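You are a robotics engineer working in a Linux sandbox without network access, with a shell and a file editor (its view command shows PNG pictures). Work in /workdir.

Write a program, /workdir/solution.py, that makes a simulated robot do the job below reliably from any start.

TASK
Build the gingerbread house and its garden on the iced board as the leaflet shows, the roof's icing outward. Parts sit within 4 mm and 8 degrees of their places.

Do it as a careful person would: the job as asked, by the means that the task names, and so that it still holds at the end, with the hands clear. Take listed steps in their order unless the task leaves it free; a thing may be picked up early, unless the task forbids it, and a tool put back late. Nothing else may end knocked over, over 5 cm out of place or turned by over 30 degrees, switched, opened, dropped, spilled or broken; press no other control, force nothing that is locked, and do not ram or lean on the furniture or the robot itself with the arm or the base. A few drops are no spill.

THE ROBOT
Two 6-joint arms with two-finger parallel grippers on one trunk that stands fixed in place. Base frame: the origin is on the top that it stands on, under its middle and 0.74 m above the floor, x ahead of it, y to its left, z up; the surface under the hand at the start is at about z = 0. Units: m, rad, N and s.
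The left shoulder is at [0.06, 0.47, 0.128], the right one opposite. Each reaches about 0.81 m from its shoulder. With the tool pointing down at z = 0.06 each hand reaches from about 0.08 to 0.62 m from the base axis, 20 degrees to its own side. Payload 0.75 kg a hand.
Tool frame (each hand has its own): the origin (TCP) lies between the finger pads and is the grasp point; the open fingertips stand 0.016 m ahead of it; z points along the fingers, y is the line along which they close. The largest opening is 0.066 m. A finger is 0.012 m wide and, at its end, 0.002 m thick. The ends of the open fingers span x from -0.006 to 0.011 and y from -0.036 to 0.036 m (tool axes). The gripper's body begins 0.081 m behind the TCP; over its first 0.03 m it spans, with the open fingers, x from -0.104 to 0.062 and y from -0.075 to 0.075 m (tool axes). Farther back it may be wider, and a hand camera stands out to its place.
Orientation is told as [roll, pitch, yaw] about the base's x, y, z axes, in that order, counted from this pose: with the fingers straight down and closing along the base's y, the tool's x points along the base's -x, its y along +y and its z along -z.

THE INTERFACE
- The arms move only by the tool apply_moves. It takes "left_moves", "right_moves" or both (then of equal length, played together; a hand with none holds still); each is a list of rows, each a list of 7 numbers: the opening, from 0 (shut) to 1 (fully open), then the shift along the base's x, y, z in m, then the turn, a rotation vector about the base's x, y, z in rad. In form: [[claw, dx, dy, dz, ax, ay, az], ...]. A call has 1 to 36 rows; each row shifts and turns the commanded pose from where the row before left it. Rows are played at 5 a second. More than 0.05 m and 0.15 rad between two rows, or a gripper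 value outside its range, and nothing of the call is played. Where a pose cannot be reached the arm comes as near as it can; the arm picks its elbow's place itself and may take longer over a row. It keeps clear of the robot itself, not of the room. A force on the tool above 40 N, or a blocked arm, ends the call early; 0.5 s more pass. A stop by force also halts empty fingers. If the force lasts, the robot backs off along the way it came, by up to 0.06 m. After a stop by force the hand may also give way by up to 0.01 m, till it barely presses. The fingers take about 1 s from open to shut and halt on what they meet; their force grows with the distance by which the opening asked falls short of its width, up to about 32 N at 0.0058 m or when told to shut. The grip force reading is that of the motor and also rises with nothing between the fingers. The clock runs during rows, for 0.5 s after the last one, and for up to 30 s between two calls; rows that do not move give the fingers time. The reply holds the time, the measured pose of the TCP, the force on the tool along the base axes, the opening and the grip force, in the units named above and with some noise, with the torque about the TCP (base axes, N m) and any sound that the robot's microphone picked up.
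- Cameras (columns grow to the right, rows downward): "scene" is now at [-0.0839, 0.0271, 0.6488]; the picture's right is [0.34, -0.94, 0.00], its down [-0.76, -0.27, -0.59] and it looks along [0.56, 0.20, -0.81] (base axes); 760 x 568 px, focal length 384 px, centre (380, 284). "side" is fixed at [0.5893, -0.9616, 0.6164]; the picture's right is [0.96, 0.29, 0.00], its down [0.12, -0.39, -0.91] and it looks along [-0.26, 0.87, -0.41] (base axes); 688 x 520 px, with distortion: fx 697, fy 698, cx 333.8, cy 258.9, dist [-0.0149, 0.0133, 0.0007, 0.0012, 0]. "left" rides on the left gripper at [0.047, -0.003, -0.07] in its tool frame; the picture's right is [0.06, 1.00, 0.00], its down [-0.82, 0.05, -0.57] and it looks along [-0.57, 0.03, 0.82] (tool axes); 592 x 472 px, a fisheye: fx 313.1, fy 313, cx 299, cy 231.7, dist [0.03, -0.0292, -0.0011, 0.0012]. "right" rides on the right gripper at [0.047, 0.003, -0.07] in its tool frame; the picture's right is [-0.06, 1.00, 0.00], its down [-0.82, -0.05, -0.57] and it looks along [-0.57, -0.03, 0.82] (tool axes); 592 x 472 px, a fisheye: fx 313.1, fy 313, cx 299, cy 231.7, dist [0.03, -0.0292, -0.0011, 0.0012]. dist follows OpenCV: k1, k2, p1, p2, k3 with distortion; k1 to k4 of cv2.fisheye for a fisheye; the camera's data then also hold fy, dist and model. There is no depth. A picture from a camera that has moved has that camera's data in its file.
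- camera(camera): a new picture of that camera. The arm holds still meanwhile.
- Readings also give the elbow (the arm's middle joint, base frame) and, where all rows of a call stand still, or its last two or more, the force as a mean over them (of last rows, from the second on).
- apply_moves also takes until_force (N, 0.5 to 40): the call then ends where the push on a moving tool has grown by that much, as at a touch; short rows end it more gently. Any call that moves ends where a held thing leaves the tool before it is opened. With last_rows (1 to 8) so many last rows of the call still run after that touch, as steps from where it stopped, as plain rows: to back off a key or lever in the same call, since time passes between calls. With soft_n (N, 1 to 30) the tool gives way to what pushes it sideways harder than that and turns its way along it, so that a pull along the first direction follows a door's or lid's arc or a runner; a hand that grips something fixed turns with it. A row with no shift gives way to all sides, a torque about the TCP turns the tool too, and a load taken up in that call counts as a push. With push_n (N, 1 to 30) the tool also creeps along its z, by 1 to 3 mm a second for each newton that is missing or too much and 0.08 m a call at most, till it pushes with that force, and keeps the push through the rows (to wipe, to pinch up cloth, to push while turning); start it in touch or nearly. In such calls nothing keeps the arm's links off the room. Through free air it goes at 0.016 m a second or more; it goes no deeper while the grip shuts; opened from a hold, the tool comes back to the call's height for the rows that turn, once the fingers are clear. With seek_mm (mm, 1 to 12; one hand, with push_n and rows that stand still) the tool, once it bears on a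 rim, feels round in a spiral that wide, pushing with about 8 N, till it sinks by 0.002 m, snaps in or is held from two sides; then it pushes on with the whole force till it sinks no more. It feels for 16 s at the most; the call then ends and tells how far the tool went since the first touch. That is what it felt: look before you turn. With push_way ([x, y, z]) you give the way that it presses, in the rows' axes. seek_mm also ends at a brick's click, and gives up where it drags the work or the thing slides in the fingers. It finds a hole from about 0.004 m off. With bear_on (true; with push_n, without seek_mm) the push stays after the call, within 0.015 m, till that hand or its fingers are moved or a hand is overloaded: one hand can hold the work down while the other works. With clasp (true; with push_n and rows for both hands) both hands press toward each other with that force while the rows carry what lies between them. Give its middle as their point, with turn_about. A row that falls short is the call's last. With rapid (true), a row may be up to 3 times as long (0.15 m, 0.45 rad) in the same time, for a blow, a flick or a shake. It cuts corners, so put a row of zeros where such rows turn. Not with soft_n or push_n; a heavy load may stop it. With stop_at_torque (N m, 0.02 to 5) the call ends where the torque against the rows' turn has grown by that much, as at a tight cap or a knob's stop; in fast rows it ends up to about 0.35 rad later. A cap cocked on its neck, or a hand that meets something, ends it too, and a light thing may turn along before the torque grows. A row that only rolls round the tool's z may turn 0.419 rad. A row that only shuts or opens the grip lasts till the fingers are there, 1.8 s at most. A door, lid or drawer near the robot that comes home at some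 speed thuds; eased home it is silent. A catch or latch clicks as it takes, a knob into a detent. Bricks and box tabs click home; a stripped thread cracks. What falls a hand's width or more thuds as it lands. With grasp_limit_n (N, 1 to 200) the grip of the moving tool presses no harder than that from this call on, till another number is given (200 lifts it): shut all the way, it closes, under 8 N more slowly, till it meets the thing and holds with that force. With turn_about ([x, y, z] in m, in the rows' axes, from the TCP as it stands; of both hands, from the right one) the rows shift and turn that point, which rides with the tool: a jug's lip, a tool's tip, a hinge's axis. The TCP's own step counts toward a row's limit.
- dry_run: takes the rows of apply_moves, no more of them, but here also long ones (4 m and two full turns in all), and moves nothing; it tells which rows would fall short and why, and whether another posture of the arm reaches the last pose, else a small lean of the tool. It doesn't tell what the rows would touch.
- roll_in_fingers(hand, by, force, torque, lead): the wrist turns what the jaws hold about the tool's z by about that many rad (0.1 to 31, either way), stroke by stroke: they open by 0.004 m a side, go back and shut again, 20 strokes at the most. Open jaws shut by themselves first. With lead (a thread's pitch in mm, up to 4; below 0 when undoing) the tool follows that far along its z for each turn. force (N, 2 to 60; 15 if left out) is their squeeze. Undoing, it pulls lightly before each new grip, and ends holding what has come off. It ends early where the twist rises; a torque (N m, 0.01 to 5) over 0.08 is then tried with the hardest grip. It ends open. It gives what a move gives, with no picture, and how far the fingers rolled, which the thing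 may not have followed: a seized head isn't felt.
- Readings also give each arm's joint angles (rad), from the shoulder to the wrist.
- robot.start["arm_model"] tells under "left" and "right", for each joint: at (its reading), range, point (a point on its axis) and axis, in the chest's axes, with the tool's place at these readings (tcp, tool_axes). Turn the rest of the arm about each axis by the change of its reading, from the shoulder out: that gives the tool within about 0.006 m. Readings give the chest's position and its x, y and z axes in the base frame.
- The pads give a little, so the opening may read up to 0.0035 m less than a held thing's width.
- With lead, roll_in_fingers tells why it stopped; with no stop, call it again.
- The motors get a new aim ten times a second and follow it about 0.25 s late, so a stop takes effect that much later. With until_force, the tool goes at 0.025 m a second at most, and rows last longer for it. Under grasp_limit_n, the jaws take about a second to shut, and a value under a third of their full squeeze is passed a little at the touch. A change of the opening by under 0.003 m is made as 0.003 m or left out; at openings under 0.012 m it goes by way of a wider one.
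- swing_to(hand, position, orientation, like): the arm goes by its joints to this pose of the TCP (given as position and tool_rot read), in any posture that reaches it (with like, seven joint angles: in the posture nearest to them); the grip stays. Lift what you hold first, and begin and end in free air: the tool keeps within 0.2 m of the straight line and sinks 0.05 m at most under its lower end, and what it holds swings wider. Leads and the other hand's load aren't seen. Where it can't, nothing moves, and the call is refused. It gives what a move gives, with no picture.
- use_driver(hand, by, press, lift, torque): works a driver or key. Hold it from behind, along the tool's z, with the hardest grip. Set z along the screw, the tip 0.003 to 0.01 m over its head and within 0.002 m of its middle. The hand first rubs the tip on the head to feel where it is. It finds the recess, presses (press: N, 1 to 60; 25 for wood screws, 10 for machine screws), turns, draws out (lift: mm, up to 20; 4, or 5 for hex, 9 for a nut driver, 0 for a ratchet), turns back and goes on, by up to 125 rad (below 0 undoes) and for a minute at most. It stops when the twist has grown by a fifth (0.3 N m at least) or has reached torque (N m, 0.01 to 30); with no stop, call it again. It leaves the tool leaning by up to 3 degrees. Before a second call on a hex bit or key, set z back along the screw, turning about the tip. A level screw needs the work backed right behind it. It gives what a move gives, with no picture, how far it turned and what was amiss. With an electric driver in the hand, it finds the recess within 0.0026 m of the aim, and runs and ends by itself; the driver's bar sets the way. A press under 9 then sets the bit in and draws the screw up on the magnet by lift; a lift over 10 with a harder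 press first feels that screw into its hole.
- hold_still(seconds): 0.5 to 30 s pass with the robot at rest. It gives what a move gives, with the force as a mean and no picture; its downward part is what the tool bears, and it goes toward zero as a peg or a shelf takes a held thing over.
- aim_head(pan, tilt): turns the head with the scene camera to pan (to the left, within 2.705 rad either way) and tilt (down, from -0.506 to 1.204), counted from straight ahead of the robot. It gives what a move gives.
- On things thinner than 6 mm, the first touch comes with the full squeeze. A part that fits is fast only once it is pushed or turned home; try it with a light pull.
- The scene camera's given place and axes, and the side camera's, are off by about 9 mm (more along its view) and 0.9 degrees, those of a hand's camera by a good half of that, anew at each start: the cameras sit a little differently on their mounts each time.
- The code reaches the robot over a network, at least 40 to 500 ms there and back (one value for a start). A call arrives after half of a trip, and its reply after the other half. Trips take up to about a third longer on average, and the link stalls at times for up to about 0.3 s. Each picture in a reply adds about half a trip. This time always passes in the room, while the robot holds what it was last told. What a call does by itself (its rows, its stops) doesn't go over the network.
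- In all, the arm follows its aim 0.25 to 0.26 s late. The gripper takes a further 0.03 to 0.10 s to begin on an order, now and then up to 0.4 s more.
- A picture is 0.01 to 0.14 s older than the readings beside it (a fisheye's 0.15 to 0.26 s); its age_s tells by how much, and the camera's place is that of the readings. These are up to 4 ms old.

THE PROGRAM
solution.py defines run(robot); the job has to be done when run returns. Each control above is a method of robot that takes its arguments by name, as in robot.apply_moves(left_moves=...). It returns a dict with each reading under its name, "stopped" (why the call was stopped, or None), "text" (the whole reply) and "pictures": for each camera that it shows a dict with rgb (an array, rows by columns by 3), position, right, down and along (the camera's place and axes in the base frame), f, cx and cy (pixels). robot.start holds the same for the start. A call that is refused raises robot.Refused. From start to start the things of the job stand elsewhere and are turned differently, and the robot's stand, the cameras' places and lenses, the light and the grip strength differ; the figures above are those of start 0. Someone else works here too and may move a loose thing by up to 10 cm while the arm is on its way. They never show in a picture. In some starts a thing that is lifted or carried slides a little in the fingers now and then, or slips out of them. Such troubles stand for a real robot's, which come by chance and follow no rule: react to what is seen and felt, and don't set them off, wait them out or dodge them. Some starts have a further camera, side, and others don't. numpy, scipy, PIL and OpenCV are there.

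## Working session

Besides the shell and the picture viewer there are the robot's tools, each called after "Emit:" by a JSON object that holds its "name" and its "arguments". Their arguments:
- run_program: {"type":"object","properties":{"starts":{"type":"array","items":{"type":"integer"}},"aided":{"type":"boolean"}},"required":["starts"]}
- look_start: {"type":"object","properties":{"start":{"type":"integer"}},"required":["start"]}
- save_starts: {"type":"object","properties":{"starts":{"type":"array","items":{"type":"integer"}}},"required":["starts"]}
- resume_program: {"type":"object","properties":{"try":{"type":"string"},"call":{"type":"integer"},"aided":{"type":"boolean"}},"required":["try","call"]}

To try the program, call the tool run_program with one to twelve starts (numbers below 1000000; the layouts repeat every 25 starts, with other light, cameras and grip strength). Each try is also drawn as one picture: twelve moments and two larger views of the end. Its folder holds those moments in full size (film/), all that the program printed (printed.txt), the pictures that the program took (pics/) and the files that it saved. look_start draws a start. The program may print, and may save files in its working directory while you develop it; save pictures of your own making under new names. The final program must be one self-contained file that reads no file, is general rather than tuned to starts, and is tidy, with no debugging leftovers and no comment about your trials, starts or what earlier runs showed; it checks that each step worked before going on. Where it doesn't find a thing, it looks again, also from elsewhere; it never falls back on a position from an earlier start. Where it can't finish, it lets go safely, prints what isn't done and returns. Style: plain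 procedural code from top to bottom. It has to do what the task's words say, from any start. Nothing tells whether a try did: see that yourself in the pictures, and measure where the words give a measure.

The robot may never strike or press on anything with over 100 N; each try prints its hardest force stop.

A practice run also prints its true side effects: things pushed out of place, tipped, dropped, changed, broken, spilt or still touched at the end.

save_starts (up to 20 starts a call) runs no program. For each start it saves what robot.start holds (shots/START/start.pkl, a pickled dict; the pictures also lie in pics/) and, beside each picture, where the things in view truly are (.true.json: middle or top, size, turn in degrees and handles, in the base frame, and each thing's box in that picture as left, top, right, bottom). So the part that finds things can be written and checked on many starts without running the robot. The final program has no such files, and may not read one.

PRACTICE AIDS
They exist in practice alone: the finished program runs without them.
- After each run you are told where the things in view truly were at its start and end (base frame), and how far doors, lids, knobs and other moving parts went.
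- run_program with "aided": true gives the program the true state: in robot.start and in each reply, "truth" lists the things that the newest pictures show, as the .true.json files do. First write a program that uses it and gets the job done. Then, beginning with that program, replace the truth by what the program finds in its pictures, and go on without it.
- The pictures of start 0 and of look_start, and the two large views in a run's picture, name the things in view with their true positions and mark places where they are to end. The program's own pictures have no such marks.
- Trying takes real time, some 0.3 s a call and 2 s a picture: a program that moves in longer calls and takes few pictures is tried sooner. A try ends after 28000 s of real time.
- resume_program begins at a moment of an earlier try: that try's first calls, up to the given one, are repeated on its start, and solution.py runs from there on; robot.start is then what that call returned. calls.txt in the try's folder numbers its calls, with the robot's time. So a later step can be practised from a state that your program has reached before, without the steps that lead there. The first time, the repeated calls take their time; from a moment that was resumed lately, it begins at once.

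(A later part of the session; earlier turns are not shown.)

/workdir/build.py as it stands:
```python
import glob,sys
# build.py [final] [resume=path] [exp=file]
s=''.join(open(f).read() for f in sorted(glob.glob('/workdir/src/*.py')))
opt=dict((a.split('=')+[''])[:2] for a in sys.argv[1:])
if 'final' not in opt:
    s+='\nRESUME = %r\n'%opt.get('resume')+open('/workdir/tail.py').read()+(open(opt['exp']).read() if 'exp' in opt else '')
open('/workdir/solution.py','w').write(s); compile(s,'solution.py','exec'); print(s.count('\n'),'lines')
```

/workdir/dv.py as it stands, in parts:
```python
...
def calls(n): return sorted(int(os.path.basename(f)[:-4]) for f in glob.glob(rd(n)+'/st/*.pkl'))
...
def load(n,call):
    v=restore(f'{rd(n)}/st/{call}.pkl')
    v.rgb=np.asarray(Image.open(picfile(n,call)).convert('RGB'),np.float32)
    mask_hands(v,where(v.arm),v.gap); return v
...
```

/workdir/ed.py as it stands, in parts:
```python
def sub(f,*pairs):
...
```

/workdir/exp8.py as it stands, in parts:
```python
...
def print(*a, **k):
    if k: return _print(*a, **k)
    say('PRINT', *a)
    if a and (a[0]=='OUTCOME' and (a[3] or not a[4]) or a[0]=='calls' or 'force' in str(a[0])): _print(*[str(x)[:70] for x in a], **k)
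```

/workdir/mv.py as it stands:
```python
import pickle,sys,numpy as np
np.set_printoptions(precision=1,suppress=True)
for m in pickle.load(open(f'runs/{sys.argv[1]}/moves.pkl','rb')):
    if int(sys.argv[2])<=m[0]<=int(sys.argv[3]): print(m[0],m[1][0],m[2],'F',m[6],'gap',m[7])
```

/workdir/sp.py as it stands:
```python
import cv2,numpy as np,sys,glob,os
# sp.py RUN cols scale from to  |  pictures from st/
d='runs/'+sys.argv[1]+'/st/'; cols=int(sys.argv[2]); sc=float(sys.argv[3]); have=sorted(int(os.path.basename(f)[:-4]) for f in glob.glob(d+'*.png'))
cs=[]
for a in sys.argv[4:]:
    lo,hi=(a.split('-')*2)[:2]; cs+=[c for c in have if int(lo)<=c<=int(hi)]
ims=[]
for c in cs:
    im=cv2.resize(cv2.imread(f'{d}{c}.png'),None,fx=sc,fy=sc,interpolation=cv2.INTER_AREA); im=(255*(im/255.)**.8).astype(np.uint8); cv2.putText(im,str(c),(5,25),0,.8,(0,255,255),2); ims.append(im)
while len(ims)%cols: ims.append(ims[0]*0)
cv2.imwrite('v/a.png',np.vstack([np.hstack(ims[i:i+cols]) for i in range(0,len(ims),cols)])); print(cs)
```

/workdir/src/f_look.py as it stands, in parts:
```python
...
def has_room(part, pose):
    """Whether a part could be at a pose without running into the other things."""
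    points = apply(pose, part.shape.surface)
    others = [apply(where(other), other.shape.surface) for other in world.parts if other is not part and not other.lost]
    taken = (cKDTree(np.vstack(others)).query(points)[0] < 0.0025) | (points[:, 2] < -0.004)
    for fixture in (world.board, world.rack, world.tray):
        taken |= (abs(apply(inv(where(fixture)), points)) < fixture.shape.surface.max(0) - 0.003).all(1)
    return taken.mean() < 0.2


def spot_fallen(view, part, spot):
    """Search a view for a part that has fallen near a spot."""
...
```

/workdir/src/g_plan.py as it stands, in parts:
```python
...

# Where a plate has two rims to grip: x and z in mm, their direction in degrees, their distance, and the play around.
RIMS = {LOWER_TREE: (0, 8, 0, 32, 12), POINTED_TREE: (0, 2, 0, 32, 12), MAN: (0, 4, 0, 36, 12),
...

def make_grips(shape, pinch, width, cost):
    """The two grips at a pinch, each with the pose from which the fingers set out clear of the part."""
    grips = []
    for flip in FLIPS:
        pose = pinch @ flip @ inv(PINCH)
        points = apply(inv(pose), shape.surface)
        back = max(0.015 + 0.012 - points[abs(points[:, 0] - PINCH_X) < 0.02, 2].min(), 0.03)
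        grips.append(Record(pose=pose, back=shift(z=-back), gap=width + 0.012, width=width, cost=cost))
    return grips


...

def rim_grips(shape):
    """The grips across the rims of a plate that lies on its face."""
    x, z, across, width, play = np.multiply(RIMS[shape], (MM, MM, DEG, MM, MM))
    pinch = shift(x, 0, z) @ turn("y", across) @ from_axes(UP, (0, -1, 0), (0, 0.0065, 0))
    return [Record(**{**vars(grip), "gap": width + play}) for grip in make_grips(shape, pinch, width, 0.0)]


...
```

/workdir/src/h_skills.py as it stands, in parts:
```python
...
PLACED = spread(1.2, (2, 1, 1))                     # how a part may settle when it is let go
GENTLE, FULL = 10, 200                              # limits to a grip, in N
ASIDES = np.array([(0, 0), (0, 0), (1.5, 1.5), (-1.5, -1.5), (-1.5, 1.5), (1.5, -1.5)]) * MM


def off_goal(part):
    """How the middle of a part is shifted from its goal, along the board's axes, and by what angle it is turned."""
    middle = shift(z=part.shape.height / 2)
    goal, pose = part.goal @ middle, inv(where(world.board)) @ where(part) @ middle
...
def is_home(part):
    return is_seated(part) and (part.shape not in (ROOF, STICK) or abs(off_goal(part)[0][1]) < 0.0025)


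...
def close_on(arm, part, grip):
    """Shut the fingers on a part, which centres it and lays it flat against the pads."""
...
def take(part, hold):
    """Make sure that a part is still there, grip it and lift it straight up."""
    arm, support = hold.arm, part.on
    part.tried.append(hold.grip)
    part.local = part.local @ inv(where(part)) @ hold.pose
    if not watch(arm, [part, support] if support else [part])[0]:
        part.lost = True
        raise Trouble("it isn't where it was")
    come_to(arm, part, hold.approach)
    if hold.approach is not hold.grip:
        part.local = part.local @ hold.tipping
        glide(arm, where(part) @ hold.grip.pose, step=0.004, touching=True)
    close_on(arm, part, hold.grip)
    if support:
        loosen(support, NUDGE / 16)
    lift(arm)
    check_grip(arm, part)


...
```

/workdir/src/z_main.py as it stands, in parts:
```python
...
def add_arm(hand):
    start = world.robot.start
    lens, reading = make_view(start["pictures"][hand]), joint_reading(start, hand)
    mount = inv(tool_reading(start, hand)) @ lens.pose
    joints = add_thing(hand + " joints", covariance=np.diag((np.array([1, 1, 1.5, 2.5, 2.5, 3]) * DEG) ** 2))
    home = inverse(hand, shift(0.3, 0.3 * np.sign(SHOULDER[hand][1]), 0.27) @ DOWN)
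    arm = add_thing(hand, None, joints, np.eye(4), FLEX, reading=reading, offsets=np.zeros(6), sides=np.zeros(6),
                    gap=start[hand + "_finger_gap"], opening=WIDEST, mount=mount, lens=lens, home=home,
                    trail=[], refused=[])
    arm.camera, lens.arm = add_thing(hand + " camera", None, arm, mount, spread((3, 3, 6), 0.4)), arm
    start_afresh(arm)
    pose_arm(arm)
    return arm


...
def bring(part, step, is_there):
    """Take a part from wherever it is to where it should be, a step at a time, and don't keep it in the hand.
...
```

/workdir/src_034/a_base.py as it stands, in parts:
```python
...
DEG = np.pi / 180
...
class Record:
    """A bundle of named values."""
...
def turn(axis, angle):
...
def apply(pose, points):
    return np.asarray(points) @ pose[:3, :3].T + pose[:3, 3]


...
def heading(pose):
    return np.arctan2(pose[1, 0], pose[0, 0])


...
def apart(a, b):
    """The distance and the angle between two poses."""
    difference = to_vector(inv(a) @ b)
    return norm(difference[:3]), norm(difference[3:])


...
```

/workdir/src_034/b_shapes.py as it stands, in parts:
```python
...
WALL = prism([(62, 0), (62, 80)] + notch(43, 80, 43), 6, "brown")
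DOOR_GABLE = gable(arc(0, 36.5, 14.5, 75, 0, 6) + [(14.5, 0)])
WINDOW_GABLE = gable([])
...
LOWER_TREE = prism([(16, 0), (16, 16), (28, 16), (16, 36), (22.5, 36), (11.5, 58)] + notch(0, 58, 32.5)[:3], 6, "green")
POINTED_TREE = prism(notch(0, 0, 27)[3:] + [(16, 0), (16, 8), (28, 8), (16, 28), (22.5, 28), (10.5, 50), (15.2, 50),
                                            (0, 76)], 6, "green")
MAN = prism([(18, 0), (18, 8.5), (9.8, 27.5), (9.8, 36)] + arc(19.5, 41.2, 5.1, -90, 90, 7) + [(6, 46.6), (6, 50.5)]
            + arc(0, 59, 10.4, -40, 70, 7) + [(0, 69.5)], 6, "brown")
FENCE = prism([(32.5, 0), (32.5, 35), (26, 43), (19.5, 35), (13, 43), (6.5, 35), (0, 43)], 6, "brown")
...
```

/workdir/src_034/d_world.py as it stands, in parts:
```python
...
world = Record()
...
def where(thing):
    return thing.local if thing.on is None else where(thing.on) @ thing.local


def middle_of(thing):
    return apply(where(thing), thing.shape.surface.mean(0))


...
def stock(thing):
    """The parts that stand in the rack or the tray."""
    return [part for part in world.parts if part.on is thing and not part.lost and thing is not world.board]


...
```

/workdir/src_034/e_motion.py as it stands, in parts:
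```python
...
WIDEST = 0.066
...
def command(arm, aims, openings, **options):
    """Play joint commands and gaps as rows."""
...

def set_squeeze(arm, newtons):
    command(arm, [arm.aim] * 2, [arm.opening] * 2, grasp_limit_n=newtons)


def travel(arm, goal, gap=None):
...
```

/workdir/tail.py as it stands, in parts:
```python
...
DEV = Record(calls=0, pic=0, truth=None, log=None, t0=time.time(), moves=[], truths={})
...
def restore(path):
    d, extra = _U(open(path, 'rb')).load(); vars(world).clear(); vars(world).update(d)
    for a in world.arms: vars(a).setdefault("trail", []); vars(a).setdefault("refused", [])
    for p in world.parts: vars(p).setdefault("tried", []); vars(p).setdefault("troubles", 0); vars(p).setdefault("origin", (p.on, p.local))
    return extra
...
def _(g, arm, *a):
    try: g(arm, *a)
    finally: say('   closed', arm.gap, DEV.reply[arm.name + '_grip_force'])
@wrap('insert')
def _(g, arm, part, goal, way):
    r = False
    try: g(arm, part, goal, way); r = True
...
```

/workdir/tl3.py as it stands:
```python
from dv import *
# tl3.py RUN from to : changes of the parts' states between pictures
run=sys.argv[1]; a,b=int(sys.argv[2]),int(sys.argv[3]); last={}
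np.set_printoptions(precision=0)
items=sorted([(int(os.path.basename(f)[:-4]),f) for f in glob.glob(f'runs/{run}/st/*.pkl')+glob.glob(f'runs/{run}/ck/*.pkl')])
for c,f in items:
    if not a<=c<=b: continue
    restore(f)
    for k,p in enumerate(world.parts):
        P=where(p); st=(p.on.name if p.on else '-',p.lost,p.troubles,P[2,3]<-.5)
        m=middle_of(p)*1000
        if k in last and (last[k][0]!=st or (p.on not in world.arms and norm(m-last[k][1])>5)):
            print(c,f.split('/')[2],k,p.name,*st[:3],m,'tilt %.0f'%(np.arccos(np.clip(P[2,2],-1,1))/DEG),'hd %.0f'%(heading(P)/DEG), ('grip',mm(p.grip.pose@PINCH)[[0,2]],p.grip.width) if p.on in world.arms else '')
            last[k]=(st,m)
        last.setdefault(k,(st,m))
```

View /workdir/v/a.png

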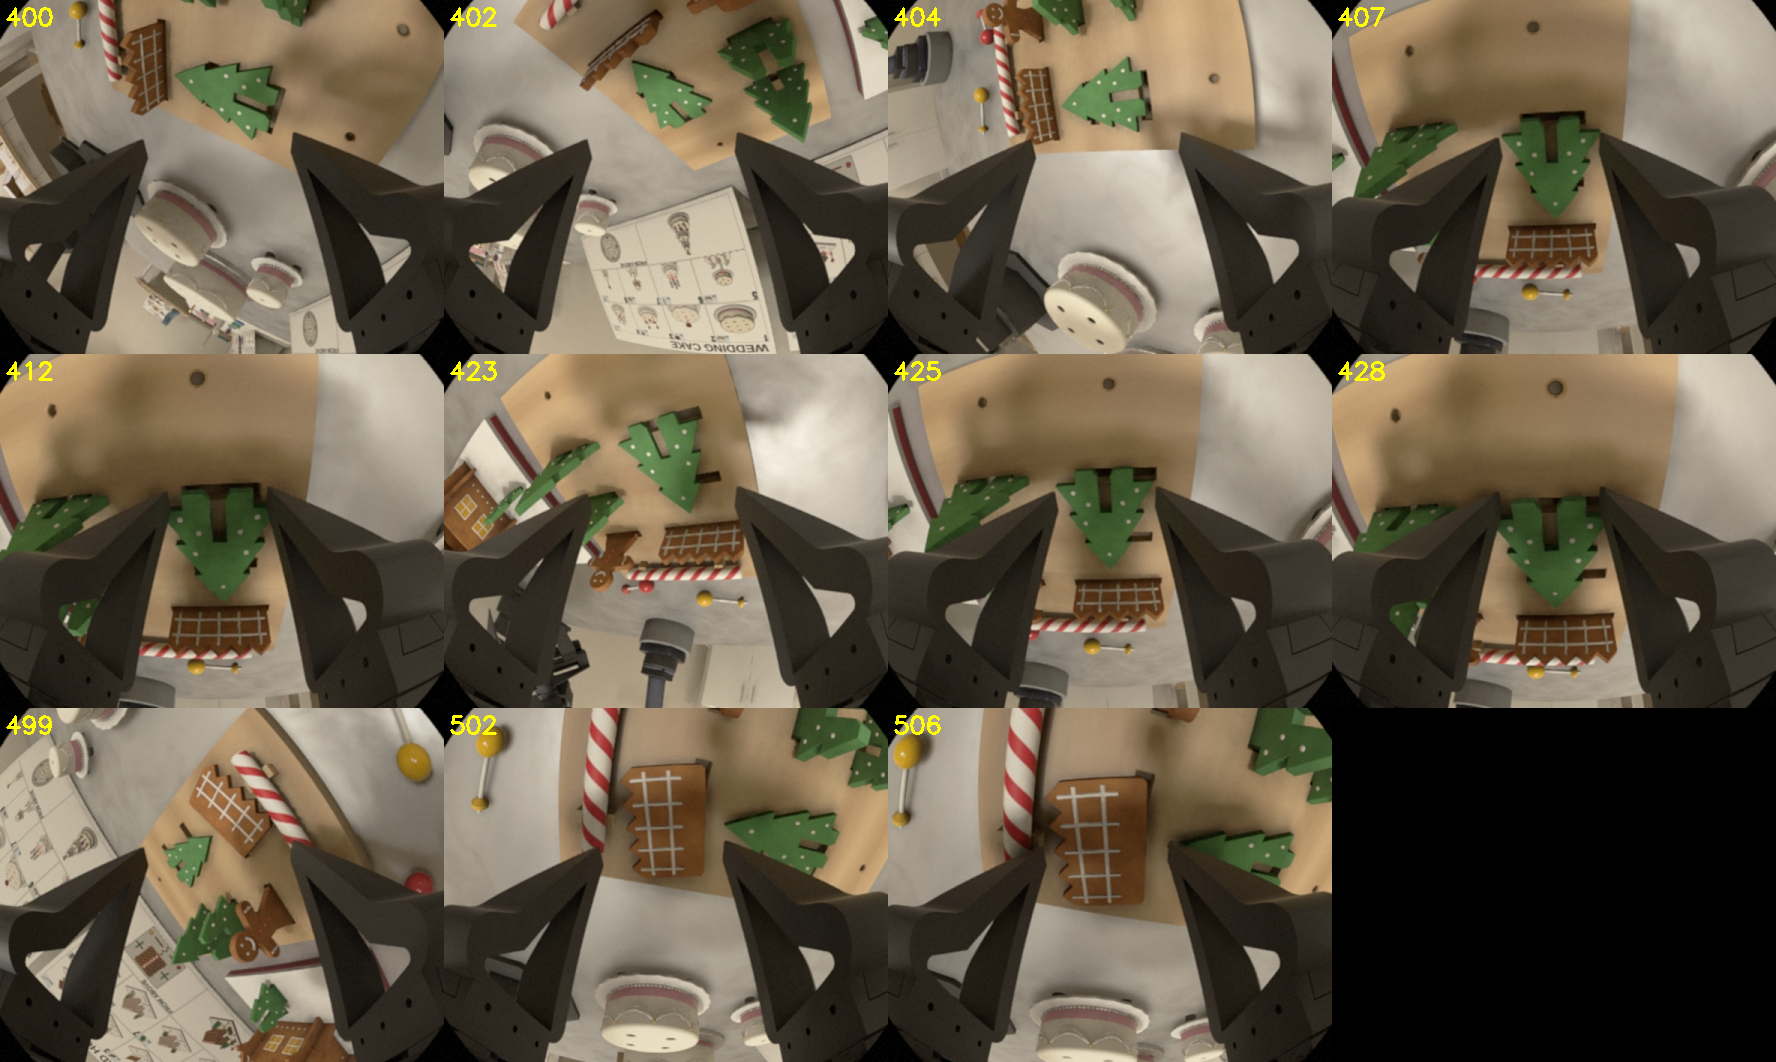

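```bash
cd /workdir && cat > tl4.py <<'E'
from dv import *
np.set_printoptions(precision=0)
for run in sorted(glob.glob('runs/%s_*'%sys.argv[1])):
    last={}; out={}
    for c,f in sorted([(int(os.path.basename(f)[:-4]),f) for f in glob.glob(f'{run}/ck/*.pkl')+glob.glob(f'{run}/st/*.pkl')]):
        restore(f)
        for k,p in enumerate(world.parts[:13]):
            P=where(p)
            if p.on is None and not p.lost and P[2,3]>-.5: s='loose%.0f'%(round(np.arccos(np.clip(P[2,2],-1,1))/DEG,-1))+'t%d'%p.troubles
            elif p.on in world.arms: s=p.on.name[0].upper()+'%.0f'%(p.grip.width*1000)
            elif p.on is world.board: s='board'
            else: continue
            if last.get(k)!=s: out.setdefault(k,[]).append(f'{c}:{s}'); last[k]=s
    for k,v in out.items():
        if any('loose' in s for s in v): print(run[9:],k,world.parts[k].name,' '.join(v[:9]),'...'*(len(v)>9))
E
python3 tl4.py 040 | cut -c1-210
```

```text
Traceback (most recent call last):
  File "/workdir/tl4.py", line 8, in <module>
    P=where(p)
  File "/workdir/src/d_world.py", line 24, in where
    return thing.local if thing.on is None else where(thing.on) @ thing.local
                                                ~~~~~~~~~~~~~~~~^~~~~~~~~~~~~
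ValueError: matmul: Input operand 0 does not have enough dimensions (has 0, gufunc core with signature (n?,k),(k,m?)->(n?,m?) requires 1)
```

```bash
cd /workdir && sed -i 's/^        restore(f)$/        if c<40: continue\n        restore(f)/' tl4.py && python3 tl4.py 040 | cut -c1-210
```

```text
start115 2 door gable 162:loose10t1 181:L6 211:board 
start115 3 window gable 233:loose20t1 242:L6 267:board 
start115 10 pointed tree half 402:loose90t1 421:loose90t2 451:loose90t3 
start115 12 fence 497:loose90t1 507:loose90t2 516:loose90t3 526:loose90t4 537:loose90t5 548:loose90t6 557:loose90t7 566:loose90t8 579:loose90t9 ...
start1205 4 roof panel 238:loose30t1 263:loose30t5 285:loose30t9 
start138 4 roof panel 242:loose30t1 252:L6 269:board 
start138 12 fence 351:loose30t1 361:R6 382:L6 402:R6 423:L6 487:board 
start1510 1 side wall 122:loose10t1 142:loose10t5 158:loose40t9 
start1510 7 lower tree half 205:loose20t1 217:L6 239:board 
start244 4 roof panel 280:loose20t1 290:L6 309:board 
start346 4 roof panel 234:loose90t1 248:loose90t5 264:loose10t9 277:L6 302:board 
start346 11 gingerbread man 431:loose90t1 442:loose90t2 
start447 1 side wall 111:loose40t1 127:L6 150:board 
start447 4 roof panel 266:loose70t1 276:loose40t5 300:loose40t9 
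start447 10 pointed tree half 375:loose30t1 387:L6 418:board 
start447 11 gingerbread man 453:loose30t1 462:loose30t2 475:L6 520:board 
start649 3 window gable 181:loose50t1 197:L6 225:board 
start74612 12 fence 328:loose30t1 333:loose20t1 339:R6 361:L6 382:R6 404:L6 427:board 
start8723 2 door gable 139:loose20t1 154:loose20t2 166:L6 188:R6 217:board 
start8723 4 roof panel 301:loose10t1 334:loose40t5 370:loose90t6 385:loose80t10 
start8723 12 fence 802:loose10t1 817:L6 839:board 
start9000 8 lower tree half 289:loose60t1 314:loose60t2 325:loose70t6 336:loose70t10 
start9000 12 fence 374:loose120t1 392:loose90t5 408:loose90t9 
```

```bash
cd /workdir && python3 mv.py 040_start346 432 446; echo; python3 mv.py 040_start9000 290 316;  python3 sp.py 040_start346 4 0.75 431-452; cp v/a.png v/b.png; python3 sp.py 040_start9000 4 0.75 289-318; python3 -c "
import cv2,numpy as np
cv2.imwrite('/workdir/v/a.png',np.vstack([cv2.imread('/workdir/v/b.png'),cv2.imread('/workdir/v/a.png')]))"
```

```text
432 r 12 F [4.5, 10.4, 1.0] gap 0.0657
434 r 21 F [-8.4, -5.1, 0.2] gap 0.0657
436 r 28 F [-3.9, -7.4, -0.2] gap 0.0477
437 r 5 F [-0.3, 1.0, 4.0] gap 0.0477
439 r 3 F [0.2, 0.9, 3.4] gap 0.0477
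440 r 5 F [0.4, 0.2, 17.9] gap 0.0481
442 r 6 F [1.5, 2.5, -5.6] gap 0.0477
443 r 15 F [7.6, 8.4, -3.0] gap 0.0657
445 r 14 F [-4.8, -11.1, -1.8] gap 0.0477
446 r 5 F [-1.0, -1.2, 4.5] gap 0.0477

290 r 15 F [5.4, 6.4, 2.2] gap 0.066
292 r 23 F [-1.7, -3.1, -0.2] gap 0.066
294 r 36 F [-0.1, -0.3, 1.4] gap 0.044
295 r 2 F [-4.0, -3.3, 0.4] gap 0.044
296 r 5 F [1.2, 1.5, 3.6] gap 0.044
298 r 3 F [12.1, 10.0, -2.5] gap 0.044
299 r 5 F [3.4, 0.8, 5.1] gap 0.044
301 r 2 F [5.0, 2.7, 6.7] gap 0.0268
302 r 12 F [1.4, 0.3, -5.2] gap 0.026
303 r 6 F [1.3, 2.0, -4.7] gap 0.066
305 r 17 F [2.6, 10.2, -0.6] gap 0.066
307 r 17 F [6.5, 7.2, -1.1] gap 0.066
309 r 21 F [4.6, 4.5, -2.2] gap 0.066
311 r 15 F [7.8, 3.1, -0.5] gap 0.066
313 r 10 F [-6.8, -3.9, -2.0] gap 0.066
315 r 15 F [4.7, 6.7, -1.4] gap 0.066
[431, 433, 435, 438, 441, 444, 447]
[289, 291, 293, 297, 300, 304, 306, 308, 310, 312, 314, 316, 318]
```

View /workdir/v/a.png

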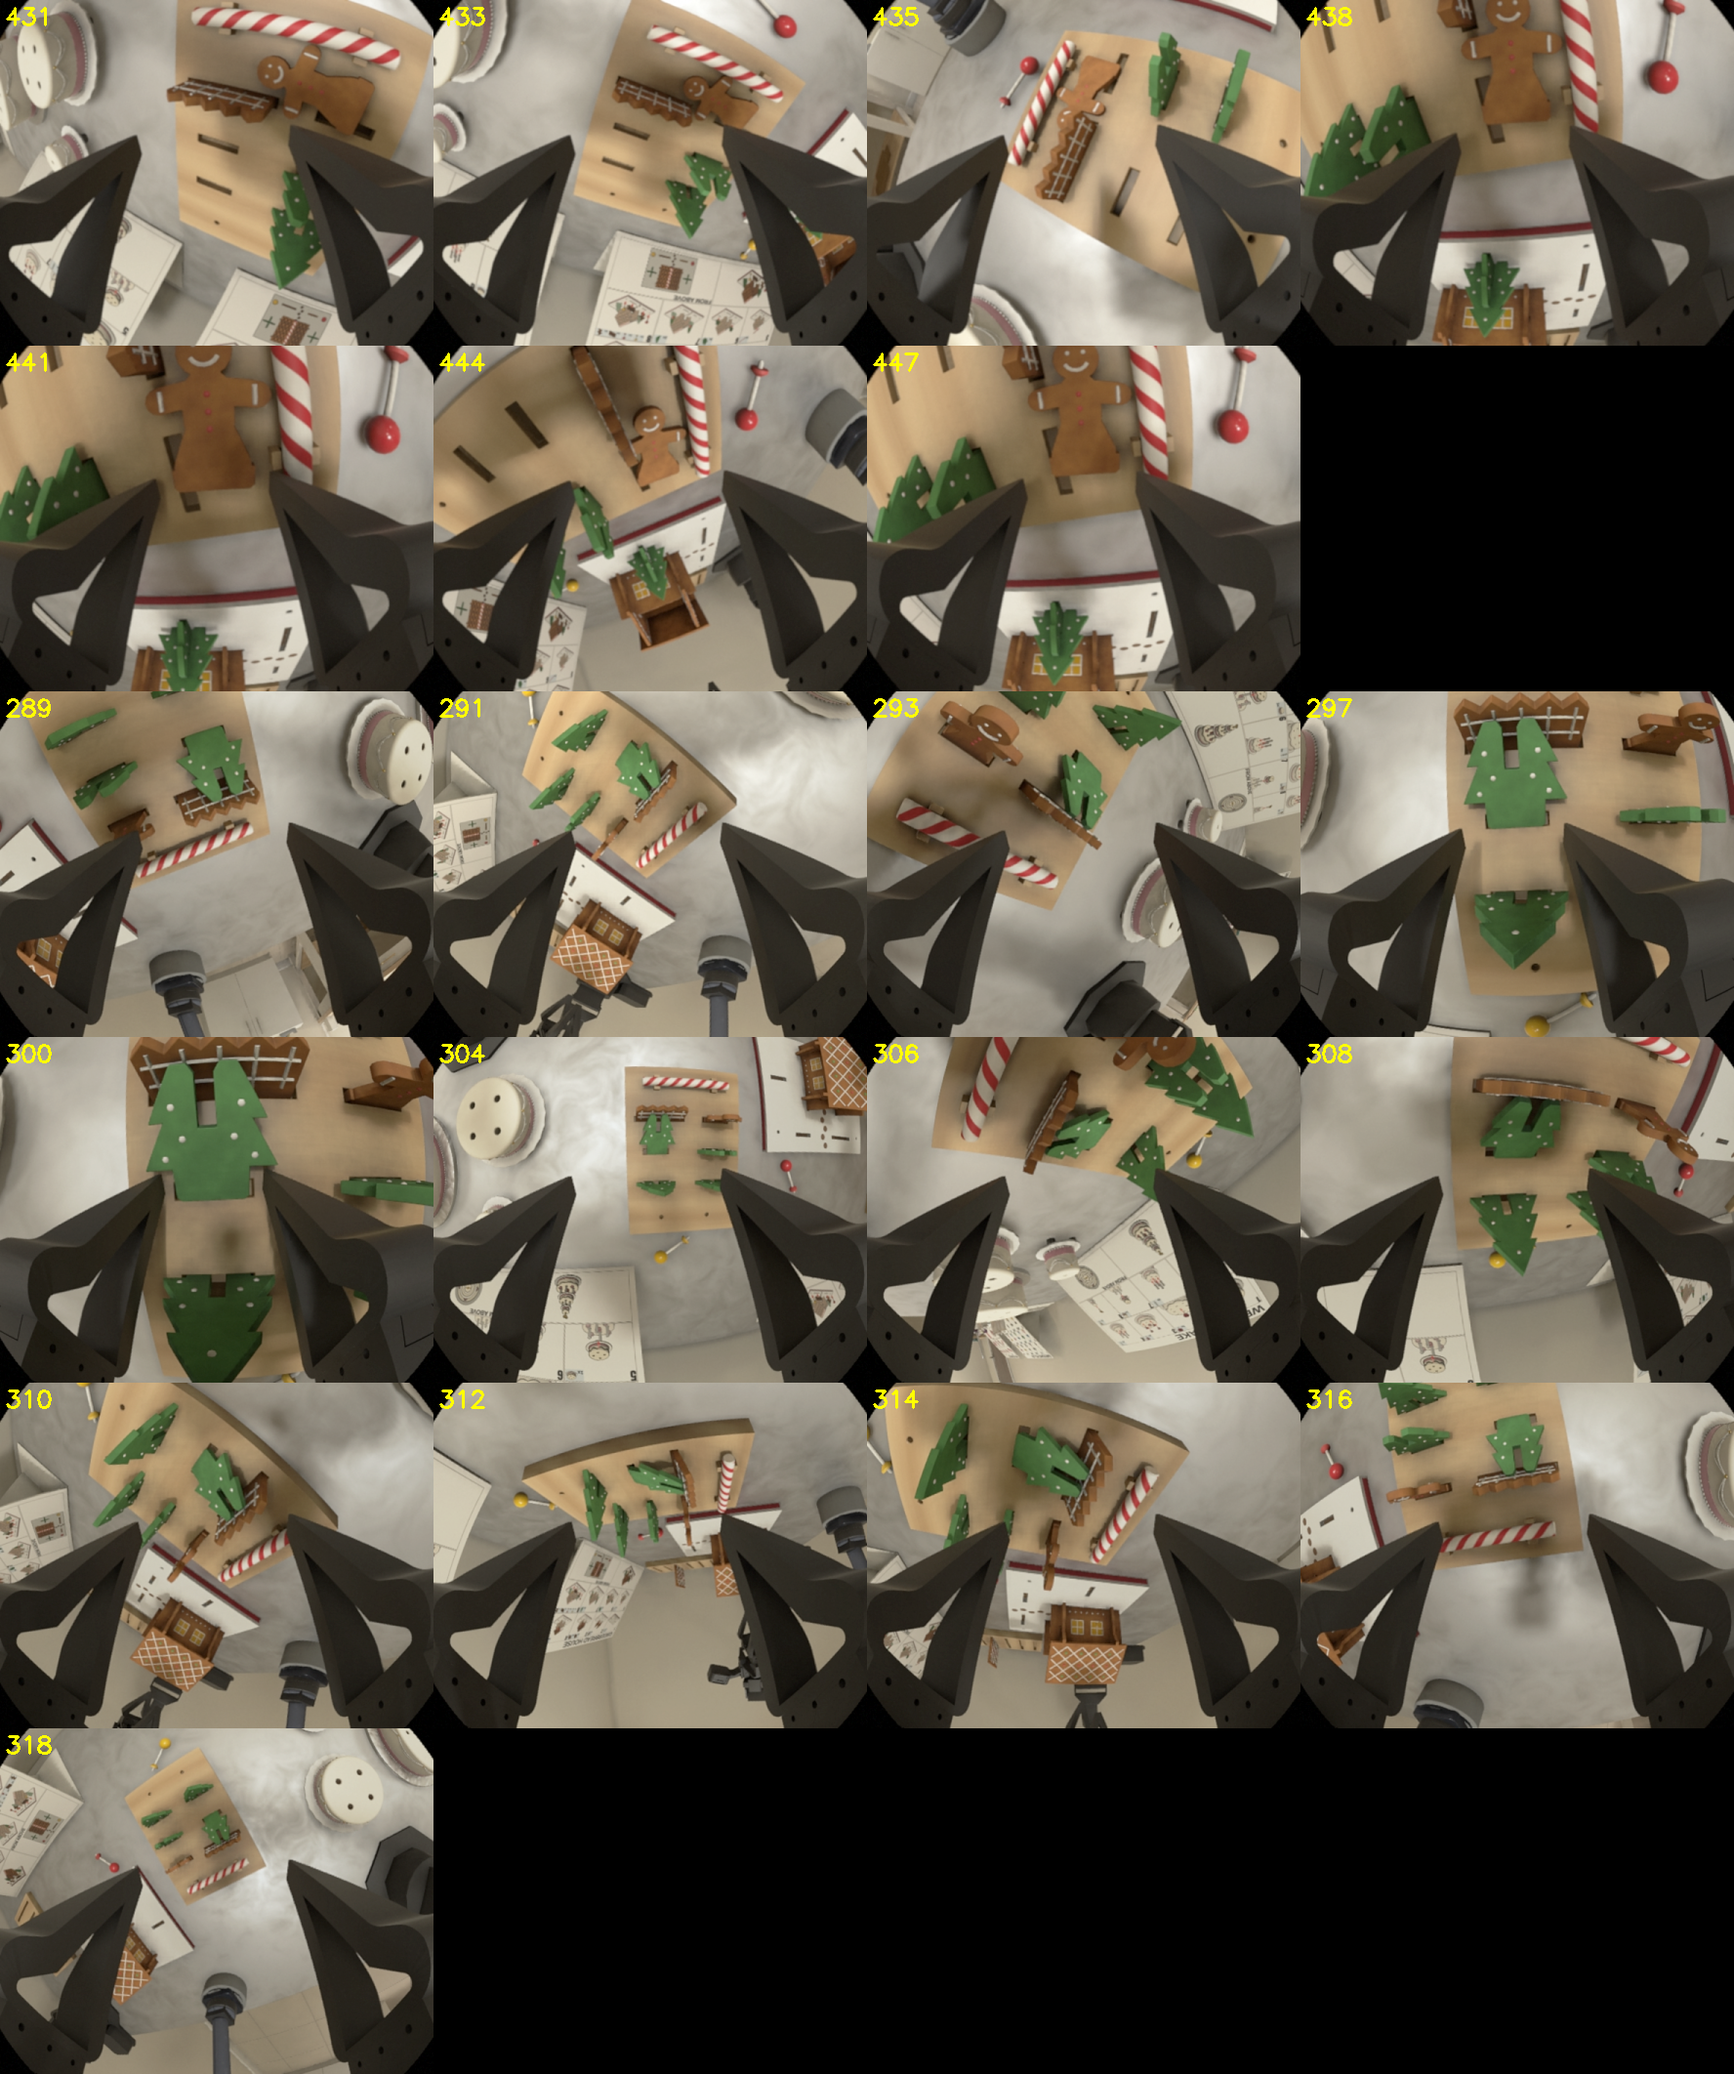

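```bash
cd /workdir && python3 mv.py 040_start346 446 456; python3 tl3.py 040_start1510 245 290 | cut -c1-120 | head -12;  python3 tl3.py 040_start1205 440 650 | cut -c1-120 | head -8; python3 tl3.py 040_start8723 480 800 | cut -c1-120 | grep pointed | head -6;  python3 tl3.py 040_start649 400 720 | cut -c1-120 | grep man | head -6
```

```text
446 r 5 F [-1.0, -1.2, 4.5] gap 0.0477
448 r 3 F [-4.0, -10.0, 1.1] gap 0.0477
449 r 3 F [5.9, 14.0, -1.6] gap 0.0477
450 r 3 F [-2.3, -2.8, 1.3] gap 0.0477
451 r 4 F [1.0, 1.5, 3.5] gap 0.0477
452 r 3 F [2.1, 2.8, 5.7] gap 0.0475
453 r 3 F [0.2, 1.8, 6.3] gap 0.0475
455 r 2 F [-1.7, -1.7, 6.3] gap 0.0309
456 r 12 F [1.0, 1.1, -4.7] gap 0.0302
257 ck 12 fence tray True 1 [ 221. -187.   34.] tilt 0 hd -85 
268 st 12 fence - True 1 [ 221. -187. -979.] tilt 0 hd -85 
270 st 12 fence - True 1 [ 228. -187.   25.] tilt 88 hd 95 
272 ck 12 fence - True 5 [ 228. -185.   22.] tilt 89 hd 95 
272 st 12 fence - True 1 [ 229. -186.   22.] tilt 89 hd 95 
274 st 12 fence - True 5 [ 228. -185. -979.] tilt 0 hd 95 
276 st 12 fence - True 5 [ 229. -183.   27.] tilt 83 hd 95 
278 ck 12 fence - True 9 [ 229. -185.   23.] tilt 90 hd 95 
278 st 12 fence - True 5 [ 229. -185.   23.] tilt 90 hd 95 
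280 st 12 fence - True 9 [ 228. -185. -979.] tilt 0 hd 95 
282 st 12 fence - True 9 [ 228. -184.   23.] tilt 87 hd 94 
451 st 11 gingerbread man - True 2 [ 247. -135. -965.] tilt 0 hd -67 
457 st 11 gingerbread man - True 2 [241.  88.  54.] tilt 15 hd -85 
467 st 11 gingerbread man - True 2 [ 247. -135. -965.] tilt 0 hd -67 
477 st 11 gingerbread man - True 2 [218. 406.  54.] tilt 15 hd -91 
487 ck 11 gingerbread man tray True 6 [ 247. -135.   47.] tilt 0 hd -67 
487 st 11 gingerbread man - True 2 [ 247. -135. -965.] tilt 0 hd -67 
489 st 11 gingerbread man tray True 6 [ 247. -135.   47.] tilt 0 hd -67 
497 st 11 gingerbread man - True 6 [ 248. -135. -965.] tilt 0 hd -67 
490 st 9 pointed tree half - True 1 [ 332.  -30. -970.] tilt 0 hd -85 
492 st 9 pointed tree half - True 1 [325.  28.  46.] tilt 26 hd -99 
503 st 9 pointed tree half - True 1 [ 332.  -30. -970.] tilt 0 hd -85 
505 st 9 pointed tree half - True 1 [321.  29.  52.] tilt 7 hd -77 
516 st 9 pointed tree half - True 1 [ 332.  -30. -970.] tilt 0 hd -85 
518 st 9 pointed tree half - True 1 [325.  20.  51.] tilt 22 hd -91 
403 st 11 gingerbread man - True 1 [198. 120.  55.] tilt 2 hd -87 
413 st 11 gingerbread man - True 1 [ 256.  -27. -965.] tilt 0 hd -102 
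417 st 11 gingerbread man - True 1 [175. -86.  56.] tilt 13 hd -102 
427 st 11 gingerbread man - True 1 [ 256.  -27. -965.] tilt 0 hd -102 
429 st 11 gingerbread man - True 1 [ 388. -162.   57.] tilt 8 hd -101 
439 st 11 gingerbread man - True 1 [ 256.  -27. -965.] tilt 0 hd -102 
```

```bash
cd /workdir && python3 - <<'E'
from ed import sub
sub('f','''    """Whether a part could be at a pose without running into the other things."""
    points = apply(pose, part.shape.surface)
''','''    """Whether a part could be at a pose without running into the other things or standing in another's slot."""
    if any(apart(pose, where(other))[0] < 0.012 for other in stock(world.rack) + stock(world.tray)):
        return False
    points = apply(pose, part.shape.surface)
''')
sub('g',('# Where a plate has two rims','\n\ndef make_grips'),'''GENTLE, FULL = 10, 200                              # limits to a grip, in N

# Where a plate has two rims to grip: x and z in mm, their direction in degrees, their distance, and the play around.
RIMS = {LOWER_TREE: (0, 8, 0, 32, 8), POINTED_TREE: (0, 3, 0, 32, 8), MAN: (0, 4, 0, 36, 8),
        FENCE: (0, 21.5, 90, 43, 8), DOOR_GABLE: (37.25, 15, 0, 45.5, 10), WINDOW_GABLE: (53.35, 15, 0, 13.3, 4),
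        WALL: (54.35, 65, 0, 15.3, 4)}
''',
'''def make_grips(shape, pinch, width, cost):''','''def make_grips(shape, pinch, width, cost, play=0.012, squeeze=FULL):''',
'''gap=width + 0.012, width=width, cost=cost))''','''gap=width + play, width=width, cost=cost, squeeze=squeeze))''',
'''def rim_grips(shape):
    """The grips across the rims of a plate that lies on its face."""''','''@cache
def rim_grips(shape):
    """The grips across the rims of a plate that lies on its face; a firm one would crack it."""''',
'''    return [Record(**{**vars(grip), "gap": width + play}) for grip in make_grips(shape, pinch, width, 0.0)]''',
'''    return make_grips(shape, pinch, width, 0.0, play, GENTLE)''')
sub('h','''GENTLE, FULL = 10, 200                              # limits to a grip, in N
''','',
'''    close_on(arm, part, hold.grip)
    if support:''','''    set_squeeze(arm, hold.grip.squeeze)
    close_on(arm, part, hold.grip)
    if support:''',
'''    finally:
        for arm in (taker, giver):
            set_squeeze(arm, FULL)
''','''    finally:
        for arm in (taker, giver):
            set_squeeze(arm, part.grip.squeeze)
''')
sub('e','''def set_squeeze(arm, newtons):
    command(arm, [arm.aim] * 2, [arm.opening] * 2, grasp_limit_n=newtons)''','''def set_squeeze(arm, newtons):
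    if newtons != arm.squeeze:
        arm.squeeze = newtons
        command(arm, [arm.aim] * 2, [arm.opening] * 2, grasp_limit_n=newtons)''')
sub('z','''opening=WIDEST, mount=mount, lens=lens, home=home,
                    trail=[], refused=[])''','''opening=WIDEST, squeeze=FULL, mount=mount, lens=lens,
                    home=home, trail=[], refused=[])''')
sub('tail.py','''vars(a).setdefault("refused", [])''','''vars(a).setdefault("refused", []); vars(a).setdefault("squeeze", FULL)''')
E
awk 'length>120' src/*.py; grep -n "def apart" -A5 src/a_base.py; grep -n "def make_grips" -A10 src/g_plan.py
```

```text
94:def apart(a, b):
95-    """The distance and the angle between two poses."""
96-    difference = to_vector(inv(a) @ b)
97-    return norm(difference[:3]), norm(difference[3:])
98-
99-
19:def make_grips(shape, pinch, width, cost, play=0.012, squeeze=FULL):
20-    """The two grips at a pinch, each with the pose from which the fingers set out clear of the part."""
21-    grips = []
22-    for flip in FLIPS:
23-        pose = pinch @ flip @ inv(PINCH)
24-        points = apply(inv(pose), shape.surface)
25-        back = max(0.015 + 0.012 - points[abs(points[:, 0] - PINCH_X) < 0.02, 2].min(), 0.03)
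26-        grips.append(Record(pose=pose, back=shift(z=-back), gap=width + play, width=width, cost=cost, squeeze=squeeze))
27-    return grips
28-
29-
```

```bash
cd /workdir && ls runs/040_start9000/ck runs/040_start346/ck | tr '\n' ' '; cat > exp9.py <<'E'


def experiment():
    part = [p for p in world.parts[:13] if p.on is None or p.lost][0]
    part.troubles = 5
    bring(part, next_step, is_home)
    print('OUTCOME', part.name, is_home(part))
E
python3 build.py resume=/workdir/runs/040_start9000/ck/289.pkl exp=exp9.py
```

```text
runs/040_start346/ck: 107.pkl 119.pkl 147.pkl 159.pkl 161.pkl 171.pkl 199.pkl 212.pkl 236.pkl 250.pkl 266.pkl 277.pkl 283.pkl 306.pkl 318.pkl 343.pkl 357.pkl 360.pkl 372.pkl 398.pkl 411.pkl 43.pkl 433.pkl 442.pkl 456.pkl 468.pkl 478.pkl 53.pkl 74.pkl 85.pkl  runs/040_start9000/ck: 100.pkl 102.pkl 111.pkl 135.pkl 145.pkl 177.pkl 189.pkl 214.pkl 226.pkl 228.pkl 238.pkl 261.pkl 273.pkl 291.pkl 302.pkl 316.pkl 327.pkl 338.pkl 350.pkl 384.pkl 401.pkl 42.pkl 48.pkl 54.pkl 64.pkl 87.pkl 2397 lines
```

```bash
cd /workdir && python3 build.py resume=/workdir/runs/040_start9000/ck/291.pkl exp=exp9.py
```

```text
2397 lines
```

Emit:
{"name": "resume_program", "arguments": {"try": "040_start9000", "call": 291}}

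```text
start 9000: the program ran to its end; ended at 839 s after 56 calls; force stops 0; side effects: none; picture: runs/041_start9000/film.png
truly, at the start (base frame, m): iced house board middle [0.227, 0.148, 0.008], turned 93.0 degrees; gingerbread side wall middle [0.245, 0.432, 0.048], turned -83.0 degrees; gingerbread roof panel middle [0.325, 0.442, 0.05], turned -83.0 degrees; gingerbread door gable middle [0.404, 0.452, 0.07], turned -83.0 degrees; lower tree half middle [0.341, -0.083, 0.042], turned -91.0 degrees; pointed tree half middle [0.386, -0.083, 0.051], turned -91.0 degrees; gingerbread side wall middle [0.285, 0.437, 0.048], turned -83.0 degrees; gingerbread roof panel middle [0.364, 0.447, 0.05], turned -83.0 degrees; gingerbread window gable middle [0.444, 0.458, 0.07], turned -83.0 degrees; lower tree half middle [0.34, -0.167, 0.042], turned -91.0 degrees; pointed tree half middle [0.385, -0.167, 0.051], turned -91.0 degrees; gingerbread man middle [0.296, -0.08, 0.047], turned -91.0 degrees; gingerbread fence middle [0.295, -0.16, 0.034], turned -91.0 degrees; lollipop middle [0.382, 0.071, 0.009], turned 118.0 degrees; lollipop middle [0.494, -0.142, 0.009], turned 35.0 degrees; striped candy stick middle [0.246, -0.124, 0.03], turned -91.0 degrees
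truly, at the end (base frame, m): iced house board middle [0.227, 0.148, 0.008], turned 93.0 degrees; gingerbread side wall middle [0.198, 0.103, 0.048], turned 3.0 degrees; gingerbread roof panel middle [0.197, 0.113, 0.114], turned 3.0 degrees; gingerbread door gable middle [0.238, 0.149, 0.078], turned 93.0 degrees; lower tree half middle [0.341, -0.083, 0.042], turned -91.0 degrees; pointed tree half middle [0.386, -0.083, 0.051], turned -91.0 degrees; gingerbread side wall middle [0.194, 0.189, 0.048], turned -177.0 degrees; gingerbread roof panel middle [0.364, 0.447, 0.05], turned -83.0 degrees; gingerbread window gable middle [0.153, 0.144, 0.078], turned 92.0 degrees; lower tree half middle [0.201, 0.254, 0.037], turned 94.0 degrees; pointed tree half middle [0.385, -0.167, 0.051], turned -91.0 degrees; gingerbread man middle [0.296, -0.08, 0.047], turned -91.0 degrees; gingerbread fence middle [0.29, -0.16, 0.034], turned -91.0 degrees; lollipop middle [0.382, 0.071, 0.009], turned 118.0 degrees; lollipop middle [0.494, -0.142, 0.009], turned 35.0 degrees; striped candy stick middle [0.246, -0.124, 0.03], turned -91.0 degrees
OUTCOME lower tree half True
calls 347 real 430 cpu 10 sim 837.7
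```

```bash
cd /workdir && grep "closed\|CK" runs/041_start9000/log.txt | cut -c1-120; cat > t19.py <<'E'
from dv import *
np.set_printoptions(precision=0)
DEV.log=open('/dev/null','w')
for run,call,k in [('040_start115',156,2),('040_start1510',None,1),('040_start8723',None,4),('040_start447',None,4),('040_start346',None,4),('040_start1205',None,11),('040_start8723',None,9),('040_start649',None,11)]:
    n=0
    for c in calls(run):
        if c<45: continue
        restore(f'runs/{run}/st/{c}.pkl')
        if where(world.parts[k])[2,3]<-.5:
            v=load(run,c); part=world.parts[k]; spot=apply(v.pose,(0,0,0))[:2]
            e=v.pose@turn('x',18*DEG); spot=(e[:3,3]-e[:3,2]*e[2,3]/e[2,2])[:2]
            ok=spot_fallen(v,part,spot); print(run,c,part.name,ok,ok and (middle_of(part)*1000,round(np.arccos(where(part)[2,2])/DEG),round(heading(where(part))/DEG)),spot*1000); n+=1
            if n==2: break
E
python3 t19.py;  python3 build.py resume=/workdir/runs/040_start115/ck/402.pkl exp=exp9.py
```

```text
[291] === CK 291 take lower tree half right grip [  0.    6.5   8.   69.3 -69.3  69.3] cost 1.9 t 335
[302]    closed 0.0312 8.4
[303] === CK 303 hand_over lower tree half grip [ -0.    0.   31.9   0.  180.    0. ] t 353
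[319]    closed 0.0048 9.0
[324] === CK 324 set_down lower tree half left q [-1.  -0.1  2.4 -0.   0.9 -2.6] t 387
040_start115 156 door gable True (array([287., 422.,  41.]), 88, -4) [362. 391.]
040_start1510 114 side wall True (array([290., 433.,  61.]), 2, -99) [235. 428.]
040_start1510 132 side wall True (array([258., 428.,  56.]), 35, -100) [279. 425.]
040_start8723 282 roof panel True (array([349., 439.,  46.]), 126, 70) [316. 463.]
040_start8723 295 roof panel True (array([371., 439.,  59.]), 2, -110) [318. 515.]
040_start447 254 roof panel True (array([303., 453.,  45.]), 63, -85) [262. 463.]
040_start447 270 roof panel True (array([289., 469.,  54.]), 36, 94) [302. 469.]
040_start346 222 roof panel True (array([389., 466.,  35.]), 86, 86) [301. 460.]
040_start346 238 roof panel True (array([297., 474.,  20.]), 88, 88) [389. 460.]
040_start1205 413 gingerbread man False False [ 249. -139.]
040_start1205 415 gingerbread man True (array([ 255., -157.,   55.]), 10, -67) [247. -84.]
040_start8723 475 pointed tree half False False [328. -33.]
040_start8723 477 pointed tree half True (array([325.,  36.,  49.]), 4, -83) [333.  19.]
040_start649 349 gingerbread man True (array([275.,  17.,  48.]), 30, -97) [254. -25.]
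040_start649 361 gingerbread man True (array([267.,  25.,  54.]), 8, -113) [254.  19.]
2397 lines
```

Emit:
{"name": "resume_program", "arguments": {"try": "040_start115", "call": 402}}

```text
start 115: the program ran to its end; ended at 1285 s after 157 calls; force stops 0; side effects: none; picture: runs/042_start115/film.png
truly, at the start (base frame, m): iced house board middle [0.338, 0.135, 0.008], turned -89.0 degrees; gingerbread side wall middle [0.221, 0.408, 0.048], turned -95.0 degrees; gingerbread roof panel middle [0.3, 0.402, 0.05], turned -95.0 degrees; gingerbread door gable middle [0.38, 0.395, 0.07], turned -95.0 degrees; lower tree half middle [0.322, -0.082, 0.042], turned -93.0 degrees; pointed tree half middle [0.367, -0.085, 0.051], turned -93.0 degrees; gingerbread side wall middle [0.26, 0.405, 0.048], turned -95.0 degrees; gingerbread roof panel middle [0.34, 0.399, 0.05], turned -95.0 degrees; gingerbread window gable middle [0.42, 0.392, 0.07], turned -95.0 degrees; lower tree half middle [0.318, -0.166, 0.042], turned -93.0 degrees; pointed tree half middle [0.363, -0.168, 0.051], turned -93.0 degrees; gingerbread man middle [0.278, -0.078, 0.047], turned -93.0 degrees; gingerbread fence middle [0.274, -0.158, 0.034], turned -93.0 degrees; lollipop middle [0.169, -0.025, 0.009], turned 9.0 degrees; lollipop middle [0.393, -0.251, 0.009], turned -72.0 degrees; striped candy stick middle [0.226, -0.12, 0.03], turned -93.0 degrees
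truly, at the end (base frame, m): iced house board middle [0.338, 0.135, 0.008], turned -89.0 degrees; gingerbread side wall middle [0.369, 0.178, 0.048], turned -179.0 degrees; gingerbread roof panel middle [0.37, 0.167, 0.114], turned -179.0 degrees; gingerbread door gable middle [0.413, 0.134, 0.078], turned 91.0 degrees; lower tree half middle [0.327, -0.074, 0.042], turned -91.0 degrees; pointed tree half middle [0.372, -0.075, 0.051], turned -92.0 degrees; gingerbread side wall middle [0.37, 0.092, 0.048], turned 1.0 degrees; gingerbread roof panel middle [0.338, 0.399, 0.05], turned -95.0 degrees; gingerbread window gable middle [0.326, 0.133, 0.078], turned -89.0 degrees; lower tree half middle [0.36, 0.028, 0.037], turned 91.0 degrees; pointed tree half middle [0.36, 0.028, 0.054], turned 1.0 degrees; gingerbread man middle [0.282, -0.071, 0.047], turned -91.0 degrees; gingerbread fence middle [0.28, -0.15, 0.034], turned -92.0 degrees; lollipop middle [0.169, -0.025, 0.009], turned 9.0 degrees; lollipop middle [0.134, -0.137, 0.009], turned -34.0 degrees; striped candy stick middle [0.231, -0.113, 0.03], turned -92.0 degrees
pointed tree half: the fingers missed it
pointed tree half: the fingers missed it
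pointed tree half: the fingers missed it
pointed tree half: the fingers missed it
pointed tree half: the fingers didn't get around it
OUTCOME pointed tree half True
calls 559 real 864 cpu 37 sim 1284.1
```

```bash
cd /workdir && grep "closed\|CK\|PRINT\|glide.*F.*[12][0-9]\.[0-9]\]" runs/042_start115/log.txt | cut -c1-130 | head -40; python3 sp.py 042_start115 4 0.75 405-450;  python3 build.py resume=/workdir/runs/040_start115/ck/146.pkl exp=exp9.py
```

```text
[402] === CK 402 take pointed tree half right grip [  0.    6.5   3.   69.3  69.3 -69.3] cost 2.0 t 520
[409]    glide r err [ 0.1 -2.6 -4.   0.1  0.5 -0.2] F [-0.2, -0.6, 12.8]
[410]    glide r err [ 0.3 -2.5 -3.7  0.4  0.3 -0.2] F [1.3, 1.6, 17.8]
[411]    glide r err [ 0.2 -2.5 -3.5  0.7  0.3 -0.3] F [0.9, 3.2, 23.4]
[416]    closed 0.0405 0.1
[416] PRINT pointed tree half: the fingers missed it
[416] === CK 416 find_again pointed tree half on None t 556
[422] === CK 422 take pointed tree half right grip [  0.    6.5   3.   69.3 -69.3  69.3] cost 1.7 t 574
[431]    glide r err [ 0.8 -0.6 -3.5  0.2  0.2  0.2] F [0.9, 1.3, 13.7]
[432]    glide r err [ 0.4  0.3 -3.3  0.1  0.1 -0. ] F [-3.7, -4.4, 19.8]
[433]    glide r err [ 0.2  0.7 -3.2 -0.3 -0.1 -0.1] F [-3.8, -2.9, 24.7]
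[437]    closed 0.04 0.0
[437] PRINT pointed tree half: the fingers missed it
[437] === CK 437 find_again pointed tree half on None t 606
[443] === CK 443 take pointed tree half right grip [  0.    6.5   3.   69.3  69.3 -69.3] cost 2.9 t 624
[453]    glide r err [ 0.3 -1.8 -3.5  0.5  0.5 -0.2] F [1.7, 3.3, 15.4]
[454]    glide r err [ 0.4 -1.9 -3.4  0.6  0.3 -0.2] F [-1.3, -2.2, 12.9]
[458]    closed 0.0395 0.0
[458] PRINT pointed tree half: the fingers missed it
[458] === CK 458 find_again pointed tree half on None t 655
[464] === CK 464 take pointed tree half right grip [  0.    6.5   3.   69.3 -69.3  69.3] cost 2.6 t 671
[473]    glide r err [ 0.5  0.  -4.2  0.  -0.   0.3] F [-1.5, -1.9, 11.8]
[474]    glide r err [-0.8  0.3 -4.  -0.5 -0.  -0.1] F [-3.0, -3.2, 16.9]
[475]    glide r err [-1.1  0.6 -4.  -0.8 -0.3 -0. ] F [-0.6, 0.1, 21.7]
[479]    closed 0.0395 0.1
[479] PRINT pointed tree half: the fingers missed it
[479] === CK 479 find_again pointed tree half on None t 707
[489] === CK 489 take pointed tree half right grip [  0.    6.5   3.   69.3  69.3 -69.3] cost 2.8 t 733
[499] PRINT pointed tree half: the fingers didn't get around it
[499] === CK 499 take pointed tree half right grip [  0.    6.5   3.   69.3 -69.3  69.3] cost 3.3 t 747
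[509]    closed 0.031 8.1
[510] === CK 510 hand_over pointed tree half grip [  0.   0.  64.   0. 180.   0.] t 764
[523]    closed 0.0047 10.0
[528] === CK 528 set_down pointed tree half left q [-1.   0.7  1.  -0.   1.4  2.1] t 804
[559] PRINT OUTCOME pointed tree half True
[559] PRINT calls 559 real 864 cpu 37 sim 1284.1
[407, 412, 418, 420, 422, 424, 427, 434, 439, 441, 443, 445, 448]
2397 lines
```

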